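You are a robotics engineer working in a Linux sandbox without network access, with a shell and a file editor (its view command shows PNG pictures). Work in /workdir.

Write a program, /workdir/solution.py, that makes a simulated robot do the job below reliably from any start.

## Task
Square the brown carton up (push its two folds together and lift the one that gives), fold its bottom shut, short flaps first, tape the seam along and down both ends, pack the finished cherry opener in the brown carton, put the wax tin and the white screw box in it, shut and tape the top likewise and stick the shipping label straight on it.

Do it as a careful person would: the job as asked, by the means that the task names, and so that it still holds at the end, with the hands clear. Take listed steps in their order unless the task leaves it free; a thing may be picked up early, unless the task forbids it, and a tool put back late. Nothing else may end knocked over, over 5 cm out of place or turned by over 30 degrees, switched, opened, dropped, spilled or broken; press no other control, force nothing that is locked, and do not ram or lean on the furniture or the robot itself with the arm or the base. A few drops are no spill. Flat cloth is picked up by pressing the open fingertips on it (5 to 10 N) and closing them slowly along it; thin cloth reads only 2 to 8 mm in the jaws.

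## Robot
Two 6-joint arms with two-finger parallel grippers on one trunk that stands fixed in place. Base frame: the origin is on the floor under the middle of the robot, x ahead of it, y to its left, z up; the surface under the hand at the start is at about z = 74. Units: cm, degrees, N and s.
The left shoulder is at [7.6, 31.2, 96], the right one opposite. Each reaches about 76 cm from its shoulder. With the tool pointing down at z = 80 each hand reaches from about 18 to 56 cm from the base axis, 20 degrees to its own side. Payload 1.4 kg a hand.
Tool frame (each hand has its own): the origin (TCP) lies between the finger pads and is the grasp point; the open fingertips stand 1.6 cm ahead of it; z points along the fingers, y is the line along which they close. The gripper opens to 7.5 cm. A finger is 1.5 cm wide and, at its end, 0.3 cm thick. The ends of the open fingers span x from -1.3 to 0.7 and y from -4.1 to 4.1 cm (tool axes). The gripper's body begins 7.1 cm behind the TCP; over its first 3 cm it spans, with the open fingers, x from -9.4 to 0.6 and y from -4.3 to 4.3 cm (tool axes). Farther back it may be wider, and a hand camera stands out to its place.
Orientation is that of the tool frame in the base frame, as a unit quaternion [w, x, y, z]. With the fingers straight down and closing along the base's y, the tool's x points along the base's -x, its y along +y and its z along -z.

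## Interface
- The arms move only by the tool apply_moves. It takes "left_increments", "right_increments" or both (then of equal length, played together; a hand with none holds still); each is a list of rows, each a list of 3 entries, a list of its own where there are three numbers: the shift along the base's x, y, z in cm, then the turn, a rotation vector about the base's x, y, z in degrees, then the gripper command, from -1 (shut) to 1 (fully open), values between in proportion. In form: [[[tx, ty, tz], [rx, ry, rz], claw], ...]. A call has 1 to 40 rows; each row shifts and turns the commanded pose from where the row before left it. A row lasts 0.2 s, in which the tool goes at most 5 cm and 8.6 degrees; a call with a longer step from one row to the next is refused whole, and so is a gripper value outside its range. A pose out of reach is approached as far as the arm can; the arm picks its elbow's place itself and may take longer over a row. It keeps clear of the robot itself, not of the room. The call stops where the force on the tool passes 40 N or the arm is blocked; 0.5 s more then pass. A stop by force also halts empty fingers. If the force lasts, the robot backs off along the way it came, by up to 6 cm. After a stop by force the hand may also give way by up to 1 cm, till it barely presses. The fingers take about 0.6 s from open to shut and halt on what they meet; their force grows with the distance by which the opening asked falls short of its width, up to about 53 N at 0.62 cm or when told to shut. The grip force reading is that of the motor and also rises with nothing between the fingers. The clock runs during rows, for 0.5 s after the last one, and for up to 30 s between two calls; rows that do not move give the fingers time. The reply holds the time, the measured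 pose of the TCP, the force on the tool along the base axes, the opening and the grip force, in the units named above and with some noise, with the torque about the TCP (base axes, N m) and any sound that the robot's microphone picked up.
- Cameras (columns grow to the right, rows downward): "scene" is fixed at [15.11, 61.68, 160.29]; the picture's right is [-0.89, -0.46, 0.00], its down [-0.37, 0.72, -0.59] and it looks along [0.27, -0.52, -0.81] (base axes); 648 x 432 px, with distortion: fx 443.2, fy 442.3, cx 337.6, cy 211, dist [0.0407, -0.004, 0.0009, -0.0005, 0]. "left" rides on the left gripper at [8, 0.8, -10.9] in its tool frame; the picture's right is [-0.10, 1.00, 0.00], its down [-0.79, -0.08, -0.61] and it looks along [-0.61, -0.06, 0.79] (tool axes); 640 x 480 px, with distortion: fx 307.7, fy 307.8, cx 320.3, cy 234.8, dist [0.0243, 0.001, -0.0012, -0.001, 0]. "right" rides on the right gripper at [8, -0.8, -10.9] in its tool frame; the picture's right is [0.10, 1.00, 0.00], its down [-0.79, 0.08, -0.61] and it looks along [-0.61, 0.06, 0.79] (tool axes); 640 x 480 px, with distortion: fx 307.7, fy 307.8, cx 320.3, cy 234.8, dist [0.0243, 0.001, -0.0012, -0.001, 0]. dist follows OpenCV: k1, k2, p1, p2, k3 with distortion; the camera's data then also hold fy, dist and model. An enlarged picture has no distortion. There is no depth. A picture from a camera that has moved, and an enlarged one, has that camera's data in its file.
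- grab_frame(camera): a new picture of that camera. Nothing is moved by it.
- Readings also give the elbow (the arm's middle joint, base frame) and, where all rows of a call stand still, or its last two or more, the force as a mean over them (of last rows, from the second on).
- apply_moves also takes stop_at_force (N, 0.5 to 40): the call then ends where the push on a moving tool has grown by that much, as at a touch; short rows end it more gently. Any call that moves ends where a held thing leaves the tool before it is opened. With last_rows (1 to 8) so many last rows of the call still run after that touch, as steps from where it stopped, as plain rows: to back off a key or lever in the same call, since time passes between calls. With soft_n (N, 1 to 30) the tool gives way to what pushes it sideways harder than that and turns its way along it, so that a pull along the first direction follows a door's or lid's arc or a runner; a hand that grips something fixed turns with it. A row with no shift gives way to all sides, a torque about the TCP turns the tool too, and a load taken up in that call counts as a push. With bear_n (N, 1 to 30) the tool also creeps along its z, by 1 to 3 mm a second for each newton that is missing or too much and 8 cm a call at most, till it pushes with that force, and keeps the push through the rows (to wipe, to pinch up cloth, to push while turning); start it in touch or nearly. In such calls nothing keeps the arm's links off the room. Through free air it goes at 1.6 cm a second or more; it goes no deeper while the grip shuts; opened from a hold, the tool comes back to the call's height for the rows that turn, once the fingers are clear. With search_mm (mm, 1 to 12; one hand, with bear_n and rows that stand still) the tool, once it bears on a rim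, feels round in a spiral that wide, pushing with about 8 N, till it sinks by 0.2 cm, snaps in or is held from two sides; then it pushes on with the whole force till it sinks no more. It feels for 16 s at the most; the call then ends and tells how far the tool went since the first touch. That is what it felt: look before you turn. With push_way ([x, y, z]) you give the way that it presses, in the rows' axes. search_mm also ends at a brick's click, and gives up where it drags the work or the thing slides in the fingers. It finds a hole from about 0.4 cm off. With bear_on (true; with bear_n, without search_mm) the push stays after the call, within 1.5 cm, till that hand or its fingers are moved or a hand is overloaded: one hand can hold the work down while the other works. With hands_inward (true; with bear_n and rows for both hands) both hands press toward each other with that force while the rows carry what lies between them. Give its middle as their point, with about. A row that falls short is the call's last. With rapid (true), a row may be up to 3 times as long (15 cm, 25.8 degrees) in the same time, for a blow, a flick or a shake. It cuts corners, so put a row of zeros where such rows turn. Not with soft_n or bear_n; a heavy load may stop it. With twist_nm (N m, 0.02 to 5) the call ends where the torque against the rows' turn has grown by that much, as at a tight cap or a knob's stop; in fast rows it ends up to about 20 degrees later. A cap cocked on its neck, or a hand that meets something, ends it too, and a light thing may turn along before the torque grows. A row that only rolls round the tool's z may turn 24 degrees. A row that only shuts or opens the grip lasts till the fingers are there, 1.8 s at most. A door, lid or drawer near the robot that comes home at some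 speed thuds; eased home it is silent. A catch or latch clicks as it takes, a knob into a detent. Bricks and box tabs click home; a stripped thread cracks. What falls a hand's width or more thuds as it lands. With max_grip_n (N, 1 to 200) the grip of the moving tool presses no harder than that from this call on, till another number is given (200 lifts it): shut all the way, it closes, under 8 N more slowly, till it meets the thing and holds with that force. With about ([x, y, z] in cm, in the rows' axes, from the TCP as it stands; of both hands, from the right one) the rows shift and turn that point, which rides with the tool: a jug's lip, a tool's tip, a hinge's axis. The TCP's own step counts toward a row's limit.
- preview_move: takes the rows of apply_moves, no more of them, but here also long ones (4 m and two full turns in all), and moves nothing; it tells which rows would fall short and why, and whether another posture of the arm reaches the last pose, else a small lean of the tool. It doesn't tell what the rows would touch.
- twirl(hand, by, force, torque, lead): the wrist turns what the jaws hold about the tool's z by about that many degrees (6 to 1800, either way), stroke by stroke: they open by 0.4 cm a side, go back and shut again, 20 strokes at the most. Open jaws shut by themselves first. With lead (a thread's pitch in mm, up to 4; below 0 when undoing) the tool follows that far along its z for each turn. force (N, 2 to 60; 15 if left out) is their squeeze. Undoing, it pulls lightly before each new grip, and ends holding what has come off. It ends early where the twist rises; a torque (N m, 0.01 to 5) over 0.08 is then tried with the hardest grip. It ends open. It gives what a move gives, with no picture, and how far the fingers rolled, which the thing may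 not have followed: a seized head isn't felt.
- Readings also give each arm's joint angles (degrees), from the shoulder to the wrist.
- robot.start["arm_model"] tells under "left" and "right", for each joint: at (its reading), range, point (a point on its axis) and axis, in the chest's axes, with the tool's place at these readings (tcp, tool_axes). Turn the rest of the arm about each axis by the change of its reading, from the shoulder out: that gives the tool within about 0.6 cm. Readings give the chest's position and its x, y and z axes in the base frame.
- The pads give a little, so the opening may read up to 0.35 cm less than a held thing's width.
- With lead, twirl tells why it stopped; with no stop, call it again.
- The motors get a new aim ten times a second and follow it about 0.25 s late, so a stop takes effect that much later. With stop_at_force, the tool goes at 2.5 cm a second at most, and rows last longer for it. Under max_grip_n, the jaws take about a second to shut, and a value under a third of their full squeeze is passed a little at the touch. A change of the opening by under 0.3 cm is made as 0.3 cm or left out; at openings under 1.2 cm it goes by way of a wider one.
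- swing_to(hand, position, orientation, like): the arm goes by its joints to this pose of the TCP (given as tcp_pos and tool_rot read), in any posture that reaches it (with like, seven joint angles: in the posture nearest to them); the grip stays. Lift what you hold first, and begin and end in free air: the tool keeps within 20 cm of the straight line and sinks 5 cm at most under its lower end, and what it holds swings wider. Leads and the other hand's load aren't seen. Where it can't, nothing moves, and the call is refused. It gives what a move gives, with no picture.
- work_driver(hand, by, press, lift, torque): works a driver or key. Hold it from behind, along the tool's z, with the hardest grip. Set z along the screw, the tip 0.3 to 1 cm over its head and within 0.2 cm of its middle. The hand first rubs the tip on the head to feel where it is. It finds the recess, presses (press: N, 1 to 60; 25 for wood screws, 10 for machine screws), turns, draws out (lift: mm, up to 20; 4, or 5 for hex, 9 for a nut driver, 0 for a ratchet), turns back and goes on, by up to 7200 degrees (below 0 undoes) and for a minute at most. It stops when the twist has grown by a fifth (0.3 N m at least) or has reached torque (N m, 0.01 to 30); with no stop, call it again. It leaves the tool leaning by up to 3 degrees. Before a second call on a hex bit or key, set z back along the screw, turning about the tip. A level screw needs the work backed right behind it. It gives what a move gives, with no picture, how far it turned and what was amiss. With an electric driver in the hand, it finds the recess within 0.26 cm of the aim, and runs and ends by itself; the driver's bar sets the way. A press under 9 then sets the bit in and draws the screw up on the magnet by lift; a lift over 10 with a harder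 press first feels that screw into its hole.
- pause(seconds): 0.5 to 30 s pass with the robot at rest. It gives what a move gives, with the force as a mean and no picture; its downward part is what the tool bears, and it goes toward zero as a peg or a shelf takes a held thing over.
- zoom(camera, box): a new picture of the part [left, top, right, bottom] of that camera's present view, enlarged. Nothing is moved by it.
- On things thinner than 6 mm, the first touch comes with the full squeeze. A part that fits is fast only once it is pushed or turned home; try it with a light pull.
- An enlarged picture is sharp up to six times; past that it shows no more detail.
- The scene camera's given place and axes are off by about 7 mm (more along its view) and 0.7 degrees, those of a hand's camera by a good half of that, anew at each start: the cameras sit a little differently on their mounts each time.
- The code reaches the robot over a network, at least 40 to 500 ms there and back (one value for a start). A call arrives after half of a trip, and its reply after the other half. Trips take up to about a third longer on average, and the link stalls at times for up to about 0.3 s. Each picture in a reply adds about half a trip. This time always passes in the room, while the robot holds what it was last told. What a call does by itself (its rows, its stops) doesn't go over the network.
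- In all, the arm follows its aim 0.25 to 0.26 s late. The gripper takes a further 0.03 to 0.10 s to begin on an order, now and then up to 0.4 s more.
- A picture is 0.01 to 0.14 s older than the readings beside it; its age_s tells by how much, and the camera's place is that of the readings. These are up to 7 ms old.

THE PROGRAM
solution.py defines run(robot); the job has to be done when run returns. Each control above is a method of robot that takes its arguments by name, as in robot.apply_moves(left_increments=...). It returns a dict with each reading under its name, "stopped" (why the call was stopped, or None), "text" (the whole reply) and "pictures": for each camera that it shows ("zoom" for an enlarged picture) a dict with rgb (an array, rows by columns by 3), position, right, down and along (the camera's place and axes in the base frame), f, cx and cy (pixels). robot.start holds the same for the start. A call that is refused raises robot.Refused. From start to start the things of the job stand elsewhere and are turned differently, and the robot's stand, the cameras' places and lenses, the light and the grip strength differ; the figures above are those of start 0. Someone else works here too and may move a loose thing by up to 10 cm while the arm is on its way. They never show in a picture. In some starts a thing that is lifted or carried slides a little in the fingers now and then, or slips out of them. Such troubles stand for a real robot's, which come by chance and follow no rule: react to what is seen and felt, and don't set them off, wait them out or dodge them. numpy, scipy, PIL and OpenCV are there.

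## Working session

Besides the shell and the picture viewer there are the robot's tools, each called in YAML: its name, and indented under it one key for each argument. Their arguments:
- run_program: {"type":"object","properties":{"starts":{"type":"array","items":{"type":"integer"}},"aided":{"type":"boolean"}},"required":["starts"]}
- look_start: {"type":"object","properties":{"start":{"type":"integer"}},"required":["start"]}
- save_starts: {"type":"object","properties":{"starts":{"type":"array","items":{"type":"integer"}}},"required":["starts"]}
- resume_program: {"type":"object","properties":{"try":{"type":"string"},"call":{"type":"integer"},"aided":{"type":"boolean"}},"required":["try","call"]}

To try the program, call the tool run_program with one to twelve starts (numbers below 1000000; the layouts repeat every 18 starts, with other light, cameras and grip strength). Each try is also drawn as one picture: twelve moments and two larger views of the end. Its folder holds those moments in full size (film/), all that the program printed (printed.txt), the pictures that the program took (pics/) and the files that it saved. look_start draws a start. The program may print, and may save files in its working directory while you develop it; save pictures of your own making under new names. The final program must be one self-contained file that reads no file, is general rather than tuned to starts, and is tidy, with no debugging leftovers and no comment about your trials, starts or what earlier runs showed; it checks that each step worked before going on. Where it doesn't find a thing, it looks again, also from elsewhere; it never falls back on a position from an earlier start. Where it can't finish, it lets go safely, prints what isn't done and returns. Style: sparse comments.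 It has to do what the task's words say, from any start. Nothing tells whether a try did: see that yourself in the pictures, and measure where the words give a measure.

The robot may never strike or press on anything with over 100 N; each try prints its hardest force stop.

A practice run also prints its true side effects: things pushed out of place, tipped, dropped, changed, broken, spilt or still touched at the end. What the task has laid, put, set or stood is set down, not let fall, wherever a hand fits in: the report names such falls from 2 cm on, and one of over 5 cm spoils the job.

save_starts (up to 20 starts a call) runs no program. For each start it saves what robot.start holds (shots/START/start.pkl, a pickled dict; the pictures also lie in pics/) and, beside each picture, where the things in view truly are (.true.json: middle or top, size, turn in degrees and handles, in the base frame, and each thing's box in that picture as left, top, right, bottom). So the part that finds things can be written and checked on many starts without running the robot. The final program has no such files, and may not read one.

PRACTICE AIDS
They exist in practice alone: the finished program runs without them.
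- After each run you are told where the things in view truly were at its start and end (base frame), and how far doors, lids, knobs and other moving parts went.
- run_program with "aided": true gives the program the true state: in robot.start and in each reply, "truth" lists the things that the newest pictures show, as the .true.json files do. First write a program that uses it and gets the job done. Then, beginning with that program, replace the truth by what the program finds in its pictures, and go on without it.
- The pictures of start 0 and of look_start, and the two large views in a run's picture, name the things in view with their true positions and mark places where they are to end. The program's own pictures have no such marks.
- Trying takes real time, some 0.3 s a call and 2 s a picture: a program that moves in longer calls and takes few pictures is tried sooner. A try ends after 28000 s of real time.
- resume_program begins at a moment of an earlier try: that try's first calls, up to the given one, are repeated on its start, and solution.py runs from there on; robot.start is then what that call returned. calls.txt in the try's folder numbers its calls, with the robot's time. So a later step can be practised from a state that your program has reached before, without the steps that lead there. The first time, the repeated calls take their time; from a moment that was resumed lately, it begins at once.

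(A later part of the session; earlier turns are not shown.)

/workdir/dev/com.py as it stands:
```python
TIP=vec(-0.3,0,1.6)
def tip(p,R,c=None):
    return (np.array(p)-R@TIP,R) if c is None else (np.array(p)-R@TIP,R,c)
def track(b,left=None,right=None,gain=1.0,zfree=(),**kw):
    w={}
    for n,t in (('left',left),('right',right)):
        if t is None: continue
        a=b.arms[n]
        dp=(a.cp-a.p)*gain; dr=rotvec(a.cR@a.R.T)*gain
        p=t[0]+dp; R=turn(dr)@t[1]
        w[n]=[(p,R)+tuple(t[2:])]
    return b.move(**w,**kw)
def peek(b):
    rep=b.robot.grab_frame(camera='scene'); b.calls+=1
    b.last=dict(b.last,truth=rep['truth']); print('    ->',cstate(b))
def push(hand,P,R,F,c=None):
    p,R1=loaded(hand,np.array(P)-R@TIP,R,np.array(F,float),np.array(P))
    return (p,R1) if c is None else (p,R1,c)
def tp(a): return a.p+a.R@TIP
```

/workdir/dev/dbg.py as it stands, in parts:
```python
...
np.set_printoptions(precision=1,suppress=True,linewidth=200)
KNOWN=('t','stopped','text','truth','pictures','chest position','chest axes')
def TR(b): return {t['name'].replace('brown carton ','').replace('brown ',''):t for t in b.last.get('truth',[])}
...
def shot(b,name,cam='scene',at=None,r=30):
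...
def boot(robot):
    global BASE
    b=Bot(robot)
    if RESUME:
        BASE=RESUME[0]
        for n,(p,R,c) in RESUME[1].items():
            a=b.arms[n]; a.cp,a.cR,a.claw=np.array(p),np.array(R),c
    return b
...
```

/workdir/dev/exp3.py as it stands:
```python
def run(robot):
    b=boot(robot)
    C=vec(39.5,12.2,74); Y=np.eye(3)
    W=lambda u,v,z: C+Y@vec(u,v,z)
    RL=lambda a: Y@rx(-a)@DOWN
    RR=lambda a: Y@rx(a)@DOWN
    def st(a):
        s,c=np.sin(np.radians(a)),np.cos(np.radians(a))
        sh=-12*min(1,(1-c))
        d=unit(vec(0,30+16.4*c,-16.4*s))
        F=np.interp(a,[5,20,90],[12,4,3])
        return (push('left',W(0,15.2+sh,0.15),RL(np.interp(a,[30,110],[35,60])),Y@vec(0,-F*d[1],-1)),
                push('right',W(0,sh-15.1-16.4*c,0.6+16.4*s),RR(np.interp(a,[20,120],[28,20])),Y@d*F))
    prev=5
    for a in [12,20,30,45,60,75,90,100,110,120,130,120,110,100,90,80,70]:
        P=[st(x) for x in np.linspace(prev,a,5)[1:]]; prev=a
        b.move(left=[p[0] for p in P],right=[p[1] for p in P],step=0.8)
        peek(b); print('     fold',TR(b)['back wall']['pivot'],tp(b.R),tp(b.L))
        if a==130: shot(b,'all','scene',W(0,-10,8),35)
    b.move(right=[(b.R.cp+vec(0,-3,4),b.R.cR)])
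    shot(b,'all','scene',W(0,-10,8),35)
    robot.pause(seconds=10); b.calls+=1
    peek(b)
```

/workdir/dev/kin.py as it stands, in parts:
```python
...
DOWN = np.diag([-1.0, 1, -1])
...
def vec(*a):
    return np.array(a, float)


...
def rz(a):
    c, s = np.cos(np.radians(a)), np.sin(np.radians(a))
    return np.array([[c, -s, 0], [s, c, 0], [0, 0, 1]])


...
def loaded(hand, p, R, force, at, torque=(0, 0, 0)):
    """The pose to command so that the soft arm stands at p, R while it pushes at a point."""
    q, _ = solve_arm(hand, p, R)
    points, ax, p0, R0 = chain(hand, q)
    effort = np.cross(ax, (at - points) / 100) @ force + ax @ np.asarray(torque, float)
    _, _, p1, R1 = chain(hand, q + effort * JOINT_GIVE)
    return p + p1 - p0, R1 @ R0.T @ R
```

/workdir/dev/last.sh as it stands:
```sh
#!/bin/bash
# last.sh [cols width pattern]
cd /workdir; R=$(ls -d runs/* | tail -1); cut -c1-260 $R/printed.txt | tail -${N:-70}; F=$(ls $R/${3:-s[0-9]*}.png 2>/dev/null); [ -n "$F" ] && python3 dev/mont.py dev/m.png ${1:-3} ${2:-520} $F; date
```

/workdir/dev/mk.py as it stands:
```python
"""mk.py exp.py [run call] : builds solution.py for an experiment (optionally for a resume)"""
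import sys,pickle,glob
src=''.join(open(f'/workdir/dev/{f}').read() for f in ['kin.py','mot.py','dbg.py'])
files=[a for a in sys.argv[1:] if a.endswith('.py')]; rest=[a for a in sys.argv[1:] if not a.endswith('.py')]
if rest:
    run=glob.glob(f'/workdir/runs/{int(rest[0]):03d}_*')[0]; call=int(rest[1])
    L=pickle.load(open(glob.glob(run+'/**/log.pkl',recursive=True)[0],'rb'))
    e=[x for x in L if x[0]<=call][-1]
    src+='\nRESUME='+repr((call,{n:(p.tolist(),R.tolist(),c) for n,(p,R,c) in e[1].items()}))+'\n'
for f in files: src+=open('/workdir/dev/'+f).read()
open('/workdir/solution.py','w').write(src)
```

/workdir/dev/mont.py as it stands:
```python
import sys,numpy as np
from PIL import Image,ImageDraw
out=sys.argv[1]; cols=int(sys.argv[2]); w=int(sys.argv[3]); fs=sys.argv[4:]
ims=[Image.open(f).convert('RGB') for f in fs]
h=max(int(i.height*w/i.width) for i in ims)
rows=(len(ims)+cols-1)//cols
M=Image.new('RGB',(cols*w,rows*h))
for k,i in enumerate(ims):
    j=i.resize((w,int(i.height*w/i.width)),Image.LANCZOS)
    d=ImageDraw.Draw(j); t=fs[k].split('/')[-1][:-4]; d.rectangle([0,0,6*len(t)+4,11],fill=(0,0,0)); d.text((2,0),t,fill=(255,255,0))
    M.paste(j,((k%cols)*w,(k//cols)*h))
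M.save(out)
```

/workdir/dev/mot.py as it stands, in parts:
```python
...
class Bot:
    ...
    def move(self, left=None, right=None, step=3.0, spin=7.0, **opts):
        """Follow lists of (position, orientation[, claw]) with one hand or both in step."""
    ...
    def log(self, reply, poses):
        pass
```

```bash
cd /workdir; dev/last.sh 2 600 | sed 's/ lb=.*//'
```

```text
#11 t19 L[39.1 27.8 75.7] e[0.7 2.7 -0.8] r5.9 F[-0. 7. 0.] o0.0 R[38.9 -19.6 79.1] e[-0. -2.6 -1.4] r6.2 F[-3. -7. -1.] o0.0  
    -> C[39.5, 12.2, 74.7] y-90.0 t2 lw=4
     fold [39.4, -19.2, 77.3] [ 39.2 -18.8  77.7] [39.4 26.9 74.4]
#13 t22 L[38.9 26.9 75.7] e[0.1 0.7 -0.1] r1.8 F[-0. 1. -1.] o0.0 R[39. -19. 81.5] e[-0.1 -0.6 -0.6] r1.1 F[-3. -1. -0.] o0.0  
    -> C[39.4, 11.1, 74.2] y-90.0 t0 lw=2
     fold [39.7, -20.4, 74.9] [ 39.3 -18.2  80.1] [39.2 26.  74.4]
#15 t24 L[39. 25.9 75.6] e[0.2 0.4 -0.1] r0.8 F[2. 1. -1.] o0.0 R[39. -18.3 84.1] e[-0.1 -0.2 -0.5] r0.4 F[-1. 0. -0.] o0.0  
    -> C[39.5, 10.0, 74.2] y-90.0 t0 lw=2
     fold [39.6, -21.5, 74.9] [ 39.3 -17.5  82.7] [39.3 24.9 74.3]
#17 t26 L[39. 24.2 75.5] e[0.1 0.4 -0.1] r0.7 F[-2. -0. 1.] o0.0 R[39.1 -17.6 87.4] e[-0. -0.1 -0.4] r0.6 F[-0. 1. -1.] o0.0  
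    -> C[39.5, 8.3, 74.2] y-90.0 t0 lw=2
     fold [39.6, -23.2, 74.9] [ 39.4 -16.8  86. ] [39.3 23.2 74.3]
#19 t29 L[39.1 22.1 75.5] e[0.2 0.4 0. ] r1.1 F[1. 1. -0.] o0.0 R[39.1 -16.6 90. ] e[0. 0. -0.4] r0.6 F[-0. 1. -1.] o0.0  
    -> C[39.5, 6.1, 74.2] y-90.0 t0 lw=2
     fold [39.5, -25.4, 74.9] [ 39.4 -15.9  88.6] [39.4 20.9 74.4]
#21 t31 L[39.2 19.6 75.3] e[0.3 0.6 -0. ] r1.2 F[-1. 3. 1.] o0.0 R[39.2 -15.8 91.5] e[0. -0.1 -0.4] r0.6 F[-1. 0. -1.] o0.0  
    -> C[39.7, 3.6, 74.2] y-89.0 t0 lw=2
     fold [40.5, -27.9, 74.9] [ 39.5 -15.1  90.1] [39.5 18.4 74.3]
#23 t33 L[39.4 16.7 75.2] e[0.4 0.5 0.1] r1.0 F[2. 3. -0.] o0.0 R[39.2 -14.7 92.2] e[-0. -0.1 -0.2] r0.6 F[1. -0. -2.] o0.0  
    -> C[39.9, 0.6, 74.2] y-88.0 t0 lw=2
     fold [40.9, -30.9, 74.9] [ 39.5 -14.   90.8] [39.7 15.4 74.3]
#25 t35 L[39.2 16.6 75.1] e[0.3 0.3 0.1] r1.0 F[-1. 1. 1.] o0.0 R[39.1 -11.8 92.2] e[-0.1 -0.1 -0. ] r0.6 F[-1. -0. -0.] o0.0  
    -> C[39.8, 0.4, 74.2] y-88.0 t0 lw=2
     fold [41.0, -31.0, 74.9] [ 39.4 -11.2  90.7] [39.5 15.3 74.2]
#27 t38 L[39.3 16.6 75.1] e[0.3 0.3 0.2] r0.7 F[0. 1. 2.] o0.0 R[39. -9.1 91.4] e[-0.2 -0.1 0. ] r0.5 F[-1. -2. 0.] o0.0  
    -> C[39.8, 0.4, 74.2] y-88.0 t0 lw=2
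     fold [41.0, -31.1, 74.9] [39.3 -8.5 90. ] [39.6 15.3 74.3]
#29 t40 L[39.3 16.7 75.1] e[0.3 0.3 0.2] r0.7 F[-1. 1. 2.] o0.0 R[39.1 -6.5 90.3] e[-0.1 -0.1 0.1] r0.6 F[-2. -1. -0.] o0.0  
    -> C[39.8, 0.4, 74.2] y-88.0 t0 lw=2
     fold [41.0, -31.1, 74.9] [39.4 -5.9 88.8] [39.6 15.3 74.3]
#31 t42 L[39.3 16.7 75.1] e[0.3 0.3 0.2] r0.7 F[-0. 1. 2.] o0.0 R[39.1 -4.1 88.8] e[-0.1 -0.2 0.2] r0.6 F[-2. -0. -0.] o0.0  
    -> C[39.8, 0.4, 74.2] y-88.0 t0 lw=2
     fold [41.0, -31.1, 74.9] [39.4 -3.5 87.3] [39.6 15.3 74.3]
    -> 34 all C[39.8, 0.4, 74.2] y-88.0 t0 lw=2
#35 t45 L[39.3 16.6 75.1] e[0.3 0.3 0.2] r0.6 F[0. 1. 1.] o0.0 R[39.4 -6.2 89.9] e[0.1 0.1 -0.3] r0.2 F[2. 1. -0.] o0.0  
    -> C[39.8, 0.4, 74.2] y-88.0 t0 lw=2
     fold [41.0, -31.1, 74.9] [39.6 -5.6 88.4] [39.6 15.3 74.3]
#37 t48 L[39.3 16.6 75.1] e[0.3 0.3 0.2] r0.6 F[0. 2. 2.] o0.0 R[39.3 -9. 91.1] e[0.1 -0. -0.3] r0.5 F[3. 1. -2.] o0.0  
    -> C[39.8, 0.4, 74.2] y-88.0 t0 lw=2
     fold [41.0, -31.1, 74.9] [39.6 -8.4 89.7] [39.6 15.3 74.3]
#39 t50 L[39.3 16.6 75.1] e[0.3 0.3 0.1] r0.7 F[1. 3. 0.] o0.0 R[39.3 -11.7 91.9] e[0.1 0. -0.3] r0.3 F[4. 1. 0.] o0.0  
    -> C[39.8, 0.4, 74.2] y-88.0 t0 lw=2
     fold [41.0, -31.1, 74.9] [ 39.6 -11.1  90.4] [39.6 15.2 74.3]
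#41 t52 L[39.3 16.6 75.1] e[0.3 0.4 -0. ] r0.8 F[0. 2. 1.] o0.0 R[39.4 -14.6 92.2] e[0.2 -0. -0.3] r0.6 F[1. 1. -0.] o0.0  
    -> C[39.8, 0.4, 74.2] y-88.0 t0 lw=2
     fold [41.0, -31.1, 74.9] [ 39.7 -14.   90.7] [39.6 15.2 74.2]
#43 t54 L[38.9 18. 75.2] e[-0.1 -0.1 -0.1] r1.3 F[-2. -1. 1.] o0.0 R[39.2 -15.3 92. ] e[0.1 -0. -0.2] r0.4 F[5. 0. 1.] o0.0  
    -> C[39.8, 0.4, 74.2] y-88.0 t0 lw=2
     fold [41.0, -31.1, 74.9] [ 39.5 -14.7  90.6] [39.2 16.7 74.2]
#45 t56 L[38.9 19.7 75.3] e[-0.1 -0.2 -0.1] r1.2 F[3. 0. -2.] o0.0 R[39.2 -16. 91.4] e[-0. 0. -0.1] r0.7 F[2. 0. 1.] o0.0  
    -> C[39.8, 0.4, 74.2] y-88.0 t0 lw=2
     fold [41.0, -31.1, 74.9] [ 39.4 -15.3  90. ] [39.2 18.5 74.2]
#47 t58 R[39.2 -19.1 95.1] e[0.1 -0.1 -0.4] r0.3 F[-0. 0. -1.] o0.0  
    -> 48 all C[39.8, 0.4, 74.2] y-88.0 t0 lw=2
    -> C[39.8, 0.4, 74.2] y-88.0 t0 lw=2
                                                                                                                                                                                                                                                                    
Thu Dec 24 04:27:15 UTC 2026
```

View /workdir/dev/m.png

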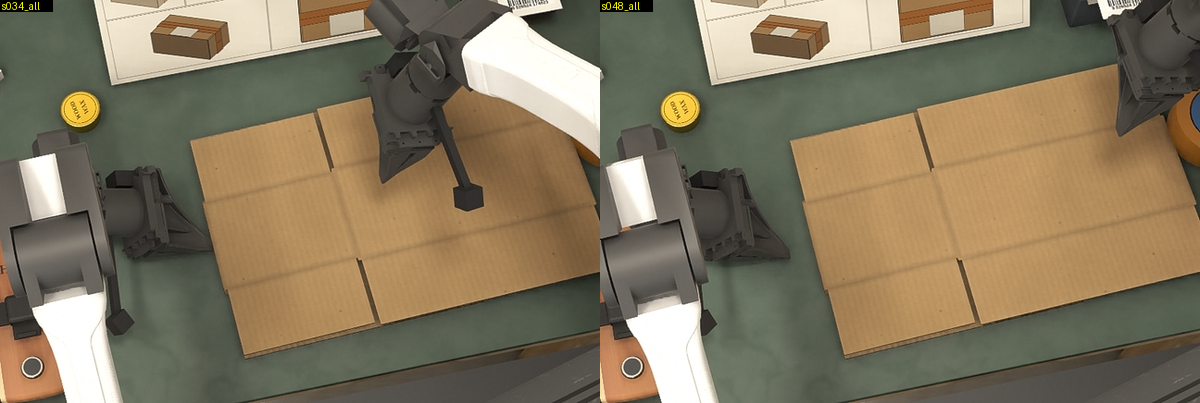

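```bash
cd /workdir; sed -i 's/F=np.interp(a,\[5,20,90\],\[12,4,3\])/F=np.interp(a,[10,20,35,60],[18,13,9,7])/; s/^        if a==130/        if TR(b)["left wall"]["now"]<3: return\n        if a==130/' dev/exp3.py; python3 dev/mk.py com.py exp3.py 11 10
```

```text
(no output)
```

resume_program:
  try: "runs/011_start9"
  call: 10
  aided: true

```text
start 9: the program ran to its end; ended at 71 s after 40 calls; force stops 2, the hardest at 40 N; side effects: none; picture: runs/013_start9/film.png
truly, at the start (base frame, cm): brown carton middle [39.5, 12.2, 74.2], turned -90.0 degrees; finished cherry opener middle [39.0, 39.0, 76.0], turned 180.0 degrees; brown carton inside top [34.0, 12.2, 82.6], turned -90.0 degrees; wax tin middle [60.0, 28.4, 75.1], turned 12.0 degrees; white screw box middle [68.7, 40.5, 75.0], turned -148.0 degrees; shipping label middle [64.5, -29.0, 81.5], turned -90.0 degrees; brown carton back bottom flap middle [29.2, -4.2, 75.1], turned to 0.0 degrees (shut 90.0, open 0.0); brown carton back wall middle [39.5, -4.2, 75.1], turned to 178.0 degrees (shut 90.0, open 0.0); brown carton front bottom flap middle [29.2, 12.2, 74.2], turned to 0.0 degrees (shut 90.0, open 0.0); brown carton back top flap middle [49.8, -4.2, 75.1], turned to 0.0 degrees (shut 90.0, open 0.0); brown carton left bottom flap middle [29.6, 19.0, 74.9], turned to 0.0 degrees (shut 90.0, open 0.0); wax rag middle [53.5, 69.3, 90.1], its own corners [[42.7, 79.8, 90.1], [42.8, 59.1, 90.1], [63.7, 59.1, 90.1], [63.6, 79.9, 90.1]], 100% lying open; brown carton left wall middle [39.5, 19.0, 74.9], turned to 2.0 degrees (shut 90.0, open 0.0); brown carton front top flap middle [49.8, 12.2, 74.2], turned to 0.0 degrees (shut 90.0, open 0.0); blue tape gun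 middle [40.4, -32.6, 76.9], turned 10.0 degrees; brown carton left top flap middle [49.4, 19.0, 74.9], turned to 0.0 degrees (shut 90.0, open 0.0)
truly, at the end (base frame, cm): brown carton middle [38.7, -0.9, 74.2], turned -90.0 degrees; finished cherry opener middle [39.0, 39.0, 76.0], turned 180.0 degrees; wax tin middle [60.0, 28.4, 75.1], turned 12.0 degrees; white screw box middle [68.7, 40.5, 75.0], turned -148.0 degrees; shipping label middle [64.5, -29.0, 81.5], turned -90.0 degrees; brown carton left wall middle [38.8, 13.7, 82.6], turned to 85.9 degrees (shut 90.0, open 0.0); brown carton right wall middle [38.6, -16.7, 82.6], turned to 85.9 degrees (shut 90.0, open 0.0); brown carton left bottom flap middle [28.9, 13.8, 82.6], turned to 0.0 degrees (shut 90.0, open 0.0); brown carton left top flap middle [48.7, 13.6, 82.6], turned to 1.2 degrees (shut 90.0, open 0.0); brown carton right top flap middle [48.5, -16.7, 82.6], turned to -0.0 degrees (shut 90.0, open 0.0); brown carton back wall middle [38.7, -2.1, 91.0], turned to 94.1 degrees (shut 90.0, open 0.0); brown carton right bottom flap middle [28.8, -16.6, 82.6], turned to -0.0 degrees (shut 90.0, open 0.0); brown carton back top flap middle [49.0, -2.1, 91.1], turned to -0.7 degrees (shut 90.0, open 0.0); brown carton back bottom flap middle [28.5, -2.0, 91.0], turned to 0.0 degrees (shut 90.0, open 0.0); brown carton front bottom flap middle [28.5, -0.8, 74.2], turned to 0.6 degrees (shut 90.0, open 0.0); brown carton front top flap middle [49.0, -1.0, 74.2], turned to 0.0 degrees (shut 90.0, open 0.0)
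truly, parts that move: brown carton back bottom flap turns from 90 (shut) to 0 (open) degrees: 0 at the start, 0 to 0 on the way, 0 at the end; brown carton back wall turns from 90 (shut) to 0 (open) degrees: 178 at the start, 45 to 178 on the way, 94.1 at the end; brown carton front bottom flap turns from 90 (shut) to 0 (open) degrees: 0 at the start, 0 to 0.6 on the way, 0.6 at the end; brown carton back top flap turns from 90 (shut) to 0 (open) degrees: 0 at the start, -0.7 to 0 on the way, -0.7 at the end; brown carton left bottom flap turns from 90 (shut) to 0 (open) degrees: 0 at the start, 0 to 0 on the way, 0 at the end; brown carton left wall turns from 90 (shut) to 0 (open) degrees: 2 at the start, 2 to 135 on the way, 85.9 at the end; brown carton front top flap turns from 90 (shut) to 0 (open) degrees: 0 at the start, 0 to 0 on the way, 0 at the end; brown carton left top flap turns from 90 (shut) to 0 (open) degrees: 0 at the start, 0 to 3.1 on the way, 1.2 at the end
```

```bash
cd /workdir; dev/last.sh 2 600 | sed 's/ lb=.*//; s/[LR]\[[^]]*\] //g; s/ o0.0//g' | tr -s ' ' | paste - - -
```

```text
#11 t20 e[1.5 5.4 -2.3] r13.5 F[-0. 16. 1.] e[0.4 -5.4 -2.9] r13.4 F[-2. -13. 1.] 	 -> C[39.5, 12.1, 74.2] y-90.0 t0 lw=10	 fold [39.3, -19.1, 77.3] [ 39.2 -18.5 77.7] [39.4 26.6 74.5]
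#13 t22 e[1.1 4.3 -1.6] r9.9 F[0. 10. 1.] e[0.2 -4.1 -2.1] r9.6 F[4. -9. -1.] 	 -> C[39.5, 11.8, 74.3] y-90.0 t0 lw=16	 fold [39.2, -19.0, 79.4] [ 39.1 -18.5 79.8] [39.5 26.4 74.4]
#15 t24 e[0.9 3.5 -1.2] r7.9 F[-3. 8. 1.] e[0.1 -3. -1.4] r7.0 F[-2. -8. 1.] 	 -> C[39.6, 11.0, 74.2] y-91.0 t0 lw=28	 fold [39.3, -18.5, 82.1] [ 39.2 -18.1 82.6] [39.6 25.7 74.4]
#17 t26 e[1. 2.7 -0.8] r6.7 F[2. 9. 1.] e[-0. -2.2 -0.8] r4.5 F[-1. -6. 1.] 	 -> C[39.7, 9.3, 74.2] y-91.0 t0 lw=43	 fold [39.3, -17.7, 85.7] [ 39.2 -17.4 86. ] [39.9 24. 74.3]
#19 t28 e[1.1 2.7 -0.6] r6.3 F[0. 10. 2.] e[-0. -1.4 -0.7] r2.9 F[-0. -4. 1.] 	 -> C[39.9, 7.5, 74.2] y-91.0 t0 lw=57	 fold [39.4, -16.5, 88.2] [ 39.3 -16.2 88.5] [40.2 22.2 74.3]
#21 t30 e[1.2 2. -0.5] r5.8 F[0. 6. 0.] e[-0.1 -1.1 -0. ] r2.0 F[-3. -4. 6.] 	 -> C[40.0, 4.1, 74.3] y-91.0 t0 lw=75	 fold [39.5, -15.2, 90.3] [ 39.3 -14.9 90.5] [40.3 18.9 74.3]
#23 t33 e[0. 0. 0.] r0.0 F[0. 0. 0.] e[0. 0. 0.] r0.0 F[0. -1. 1.] stopped in row 4 (left hand): the force on the tool passed its limit at 40 N (the readings are from after the stop); the commanded pose is now the	 -> C[40.0, 2.3, 74.4] y-91.0 t1 lw=84	 fold [39.5, -14.7, 90.8] [ 39.4 -14.4 91.1] [40.4 17.4 74.3]
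#25 t35 e[0. 0. 0.] r0.0 F[1. -0. -0.] e[0. 0. 0.] r0.0 F[1. -1. 2.] stopped in row 6 (left hand): the force on the tool passed its limit at 40 N (the readings are from after the stop); the commanded pose is now the	 -> C[39.8, 1.1, 74.4] y-92.0 t1 lw=94	 fold [39.4, -13.1, 90.8] [ 39.2 -12.8 91.3] [40.3 16.2 74.3]
#27 t38 e[0.5 0.7 -0.2] r2.1 F[0. 2. 0.] e[-0.2 -0.2 -0. ] r0.5 F[-2. -2. 0.] {'stops so far': '2, the hardest at 40 N'}	 -> C[39.5, 0.0, 74.5] y-90.0 t1 lw=117	 fold [39.5, -7.7, 89.2] [39.3 -7.3 89.8] [39.6 14.9 74.4]
#29 t40 e[0.5 0.7 -0.2] r1.8 F[1. 4. -1.] e[-0.2 -0.8 -0. ] r1.1 F[-4. -4. 0.] {'stops so far': '2, the hardest at 40 N'}	 -> C[39.5, -0.1, 74.5] y-90.0 t1 lw=126	 fold [39.5, -5.7, 87.9] [39.3 -5.3 88.6] [39.6 14.9 74.4]
#31 t43 e[0.6 0.8 -0.2] r2.0 F[1. 4. -2.] e[-0.6 -1.8 0.2] r3.5 F[-6. -8. 2.] {'stops so far': '2, the hardest at 40 N'}	 -> C[39.0, -0.7, 74.9] y-92.0 t3 lw=135	 fold [38.7, -4.5, 86.6] [38.8 -3.9 87.2] [39.7 15. 74.4]
 -> 34 all C[39.0, -0.6, 74.9] y-92.0 t3 lw=135	#35 t46 e[0.5 0.7 -0.2] r1.8 F[1. 1. 0.] e[-0.3 -0.3 -0.6] r1.6 F[-1. -2. -0.] {'stops so far': '2, the hardest at 40 N'}	 -> C[39.0, -0.4, 74.7] y-92.0 t2 lw=130
 fold [38.7, -5.1, 87.3] [39.2 -4.8 88. ] [39.6 14.9 74.4]	#37 t48 e[0.4 0.5 -0.2] r1.6 F[1. 0. -1.] e[0.1 0.3 -0.2] r0.1 F[1. 0. 3.] {'stops so far': '2, the hardest at 40 N'}	 -> C[39.0, -0.3, 74.5] y-92.0 t1 lw=120
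 fold [38.8, -7.2, 88.7] [39.6 -6.8 89.6] [39.5 14.7 74.4]	#39 t50 e[0.1 0.3 -0.4] r0.5 F[0. 2. -2.] e[0.1 0.5 0. ] r0.8 F[1. 0. -0.] {'stops so far': '2, the hardest at 40 N'}	 -> C[38.9, -0.6, 74.4] y-91.0 t1 lw=112
 fold [38.7, -9.8, 89.8] [39.6 -9.3 90.7] [39.2 14.4 74.4]	#41 t53 e[-0.1 0.2 -0.5] r0.3 F[0. 1. -1.] e[0.2 0.7 0.3] r1.1 F[-2. 0. 2.] {'stops so far': '2, the hardest at 40 N'}	 -> C[38.8, -0.9, 74.4] y-91.0 t1 lw=103
 fold [38.7, -12.4, 90.5] [ 39.6 -11.9 91.3] [38.9 14.2 74.4]	#43 t55 e[-0.1 -0.1 -0.1] r0.9 F[3. 1. -3.] e[0.2 0.8 0.6] r1.8 F[6. 0. 4.] {'stops so far': '2, the hardest at 40 N'}	 -> C[38.7, -0.9, 74.2] y-90.0 t0 lw=100
 fold [38.7, -12.9, 90.6] [ 39.6 -12.6 91.4] [38.9 15.8 74.8]	#45 t57 e[-0.3 -0.2 -0.3] r1.0 F[-1. 0. -1.] e[0.2 1.1 1.1] r2.9 F[0. 1. 4.] {'stops so far': '2, the hardest at 40 N'}	 -> C[38.7, -0.9, 74.2] y-90.0 t0 lw=99
 fold [38.7, -13.2, 90.6] [ 39.6 -12.9 91.4] [38.6 17.5 74.7]	#47 t59 e[-0.1 0.7 -0.1] r1.9 F[-2. -1. -2.] {'stops so far': '2, the hardest at 40 N'}	 -> 48 all C[38.7, -0.9, 74.2] y-90.0 t0 lw=87
 -> C[38.7, -0.9, 74.2] y-90.0 t0 lw=86	 	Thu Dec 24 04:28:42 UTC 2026
```

```bash
cd /workdir; python3 - <<'E'
import pickle
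for c,cmd,r in pickle.load(open('runs/013_start9/log.pkl','rb')):
    if c in (21,23,25): print(c,'\n'.join(l for l in r['text'].split('\n') if not l.startswith(('right','chest'))))
E
ls runs/013_start9/film; python3 dev/mont.py dev/m.png 3 600 runs/013_start9/pics/02[246]_scene.png runs/013_start9/s0*.png
```

```text
21 t: 30.5
left_tcp_pos: [39.96, 20.13, 75.34]
left_tool_rot: [0.014, 0.009, 0.914, -0.404]
left_force: [0.5, 5.9, 0.0]
left_torque: [0.09, 0.0, 0.0]
left_opening: 0.0
left_grip_force: 43.6
left_joint angles: [-3.6, 49.3, 0.0, 103.8, 29.3, 42.4, -5.8]
left_elbow: [28.01, 31.41, 113.19]
left joints allow a turn about the tool's z of: [120.0, -130.0]
23 t: 32.7
left_tcp_pos: [40.1, 18.65, 75.31]
left_tool_rot: [0.016, -0.001, 0.905, -0.426]
left_force: [0.0, 0.3, 0.1]
left_torque: [0.0, 0.02, 0.02]
left_opening: 0.0
left_grip_force: 0.0
left_joint angles: [-2.3, 49.9, 0.0, 104.8, 25.5, 39.6, -2.3]
left_elbow: [28.19, 30.89, 113.0]
left joints allow a turn about the tool's z of: [120.0, -120.0]
stops so far: 1, the hardest at 40 N
stopped in row 4 (left hand): the force on the tool passed its limit at 40 N (the readings are from after the stop); the commanded pose is now the measured one
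25 t: 35.1
left_tcp_pos: [40.01, 17.47, 75.25]
left_tool_rot: [0.014, 0.003, 0.895, -0.445]
left_force: [1.1, -0.1, -0.3]
left_torque: [0.04, -0.01, 0.0]
left_opening: 0.0
left_grip_force: 0.0
left_joint angles: [-1.2, 50.8, 0.0, 105.0, 23.7, 37.1, -1.3]
left_elbow: [28.4, 30.38, 112.71]
left joints allow a turn about the tool's z of: [120.0, -120.0]
stops so far: 2, the hardest at 40 N
stopped in row 6 (left hand): the force on the tool passed its limit at 40 N (the readings are from after the stop); the commanded pose is now the measured one
00_16s.png
01_22s.png
02_27s.png
03_31s.png
04_36s.png
05_41s.png
06_43s.png
07_46s.png
08_51s.png
09_55s.png
10_70s.png
11_71s.png
```

View /workdir/dev/m.png

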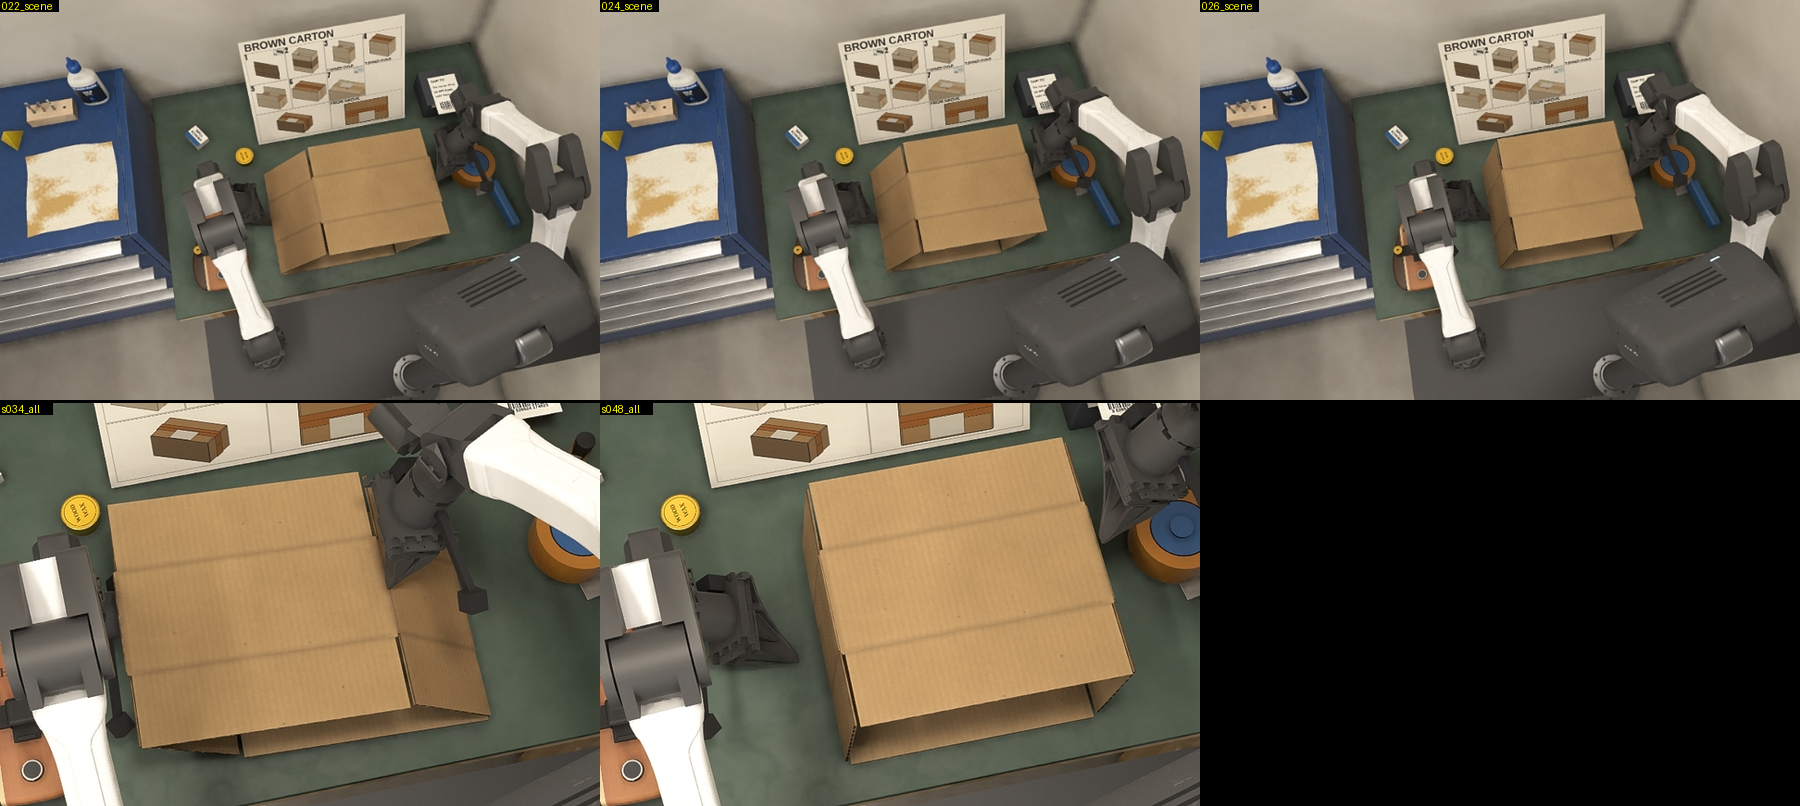

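```bash
cd /workdir
cat > dev/exp1.py <<'E'
def run(robot):
    b=boot(robot)
    T=TR(b); g=np.array(T['blue tape gun']['centre']); o=np.array(T['finished cherry opener']['centre']); l=np.array(T['shipping label']['centre'])
    b.move(right=[(vec(22,-8,100),DOWN)],left=[(vec(22,10,100),DOWN)])
    shot(b,'gun','scene',g,26);shot(b,'gun','scene',g+rz(10)@vec(10,0,0),10)
    shot(b,'op','scene',o,24); shot(b,'lab','scene',l,14)
E
python3 dev/mk.py exp1.py; cat > dev/rect.py <<'E'
import sys,pickle,glob,cv2; sys.path.insert(0,'/workdir/dev')
from kin import *
from PIL import Image
def rect(f,name,z,hx,hy,s=25):
    c=pickle.load(open(f[:-4]+'.pkl','rb')); im=np.array(Image.open(f))
    t=[t for t in c['truth'] if t['name']==name][0]
    X,Y=np.meshgrid(np.arange(-hx,hx,1/s),np.arange(hy,-hy,-1/s))
    P=np.stack([X,Y,0*X],-1)@rz(t['yaw']).T+[t['centre'][0],t['centre'][1],74+z]
    d=P-c['position']; w=d@c['along']
    o=cv2.remap(im,(c['cx']+c['f']*(d@c['right'])/w).astype('f4'),(c['cy']+c['f']*(d@c['down'])/w).astype('f4'),cv2.INTER_CUBIC)
    o=(255*(o/255)**0.7).astype('u1'); g=o.copy()
    for x in range(-hx,hx,2): cv2.line(g,((x+hx)*s,0),((x+hx)*s,9999),(255,255,0),1); cv2.putText(o,str(x),((x+hx)*s,10),0,.4,(255,255,255))
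    for y in range(-hy,hy,2): cv2.line(g,(0,(hy-y)*s),(9999,(hy-y)*s),(255,255,0),1); cv2.putText(o,str(y),(0,(hy-y)*s),0,.4,(255,255,255))
    print(rz(-t['yaw'])@(c['position']-t['centre']))
    return (o*.8+g*.2).astype('u1')
if __name__=='__main__':
    R=sorted(glob.glob('/workdir/runs/*'))[-1]
    Image.fromarray(np.hstack([rect(R+'/s002_gun.png','blue tape gun',5.4,18,10),rect(R+'/s004_op.png','finished cherry opener',1.9,18,10)])).save('/workdir/dev/m.png')
E
```

```text
(no output)
```

run_program:
  starts: [17]
  aided: true

```text
start 17: the program ran to its end; ended at 3 s after 5 calls; force stops 0; side effects: none; picture: runs/014_start17/film.png
truly, at the start (base frame, cm): brown carton middle [39.5, 2.2, 74.2], turned -90.0 degrees; finished cherry opener middle [39.0, 29.0, 76.0], turned 180.0 degrees; brown carton inside top [34.0, 2.2, 82.6], turned -90.0 degrees; wax tin middle [58.8, 35.8, 75.1], turned -170.0 degrees; white screw box middle [69.3, 25.4, 75.0], turned 140.0 degrees; shipping label middle [64.5, -39.0, 81.5], turned -90.0 degrees; brown carton back bottom flap middle [29.2, -14.2, 75.1], turned to 0.0 degrees (shut 90.0, open 0.0); brown carton back wall middle [39.5, -14.2, 75.1], turned to 178.0 degrees (shut 90.0, open 0.0); brown carton front bottom flap middle [29.2, 2.2, 74.2], turned to 0.0 degrees (shut 90.0, open 0.0); brown carton left wall middle [39.5, 9.0, 74.9], turned to 2.0 degrees (shut 90.0, open 0.0); brown carton left bottom flap middle [29.6, 9.0, 74.9], turned to 0.0 degrees (shut 90.0, open 0.0); brown carton back top flap middle [49.8, -14.2, 75.1], turned to 0.0 degrees (shut 90.0, open 0.0); brown carton left top flap middle [49.4, 9.0, 74.9], turned to 0.0 degrees (shut 90.0, open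 0.0); brown carton front top flap middle [49.8, 2.2, 74.2], turned to 0.0 degrees (shut 90.0, open 0.0); blue tape gun middle [40.4, -42.6, 76.9], turned 10.0 degrees; wax rag middle [53.5, 59.3, 90.1], its own corners [[42.7, 69.8, 90.1], [42.8, 49.1, 90.1], [63.7, 49.1, 90.1], [63.6, 69.9, 90.1]], 100% lying open
truly, at the end (base frame, cm): brown carton middle [39.5, 2.2, 74.2], turned -90.0 degrees; finished cherry opener middle [39.0, 29.0, 76.0], turned 180.0 degrees; brown carton inside top [34.0, 2.2, 82.6], turned -90.0 degrees; wax tin middle [58.8, 35.8, 75.1], turned -170.0 degrees; white screw box middle [69.3, 25.4, 75.0], turned 140.0 degrees; shipping label middle [64.5, -39.0, 81.5], turned -90.0 degrees; brown carton left bottom flap middle [29.6, 9.0, 74.9], turned to 0.0 degrees (shut 90.0, open 0.0); brown carton back bottom flap middle [29.2, -14.2, 75.1], turned to 0.0 degrees (shut 90.0, open 0.0); brown carton front bottom flap middle [29.2, 2.2, 74.2], turned to 0.0 degrees (shut 90.0, open 0.0); brown carton left wall middle [39.5, 9.0, 74.9], turned to 2.0 degrees (shut 90.0, open 0.0); brown carton back wall middle [39.5, -14.2, 75.1], turned to 178.0 degrees (shut 90.0, open 0.0); brown carton left top flap middle [49.4, 9.0, 74.9], turned to 0.0 degrees (shut 90.0, open 0.0); brown carton back top flap middle [49.8, -14.2, 75.1], turned to 0.0 degrees (shut 90.0, open 0.0); brown carton front top flap middle [49.8, 2.2, 74.2], turned to 0.0 degrees (shut 90.0, open 0.0)
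truly, parts that move: brown carton back bottom flap turns from 90 (shut) to 0 (open) degrees: 0 at the start, 0 to 0 on the way, 0 at the end; brown carton back wall turns from 90 (shut) to 0 (open) degrees: 178 at the start, 178 to 178 on the way, 178 at the end; brown carton front bottom flap turns from 90 (shut) to 0 (open) degrees: 0 at the start, 0 to 0 on the way, 0 at the end; brown carton left wall turns from 90 (shut) to 0 (open) degrees: 2 at the start, 2 to 2 on the way, 2 at the end; brown carton left bottom flap turns from 90 (shut) to 0 (open) degrees: 0 at the start, 0 to 0 on the way, 0 at the end; brown carton back top flap turns from 90 (shut) to 0 (open) degrees: 0 at the start, 0 to 0 on the way, 0 at the end; brown carton left top flap turns from 90 (shut) to 0 (open) degrees: 0 at the start, 0 to 0 on the way, 0 at the end; brown carton front top flap turns from 90 (shut) to 0 (open) degrees: 0 at the start, 0 to 0 on the way, 0 at the end
```

```bash
cd /workdir; python3 dev/rect.py
```

```text
Traceback (most recent call last):
  File "/workdir/dev/rect.py", line 18, in <module>
    Image.fromarray(np.hstack([rect(R+'/s002_gun.png','blue tape gun',5.4,18,10),rect(R+'/s004_op.png','finished cherry opener',1.9,18,10)])).save('/workdir/dev/m.png')
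                               ~~~~^^^^^^^^^^^^^^^^^^^^^^^^^^^^^^^^^^^^^^^^^^^^^
  File "/workdir/dev/rect.py", line 6, in rect
    t=[t for t in c['truth'] if t['name']==name][0]
      ~~~~~~~~~~~~~~~~~~~~~~~~~~~~~~~~~~~~~~~~~~^^^
IndexError: list index out of range
```

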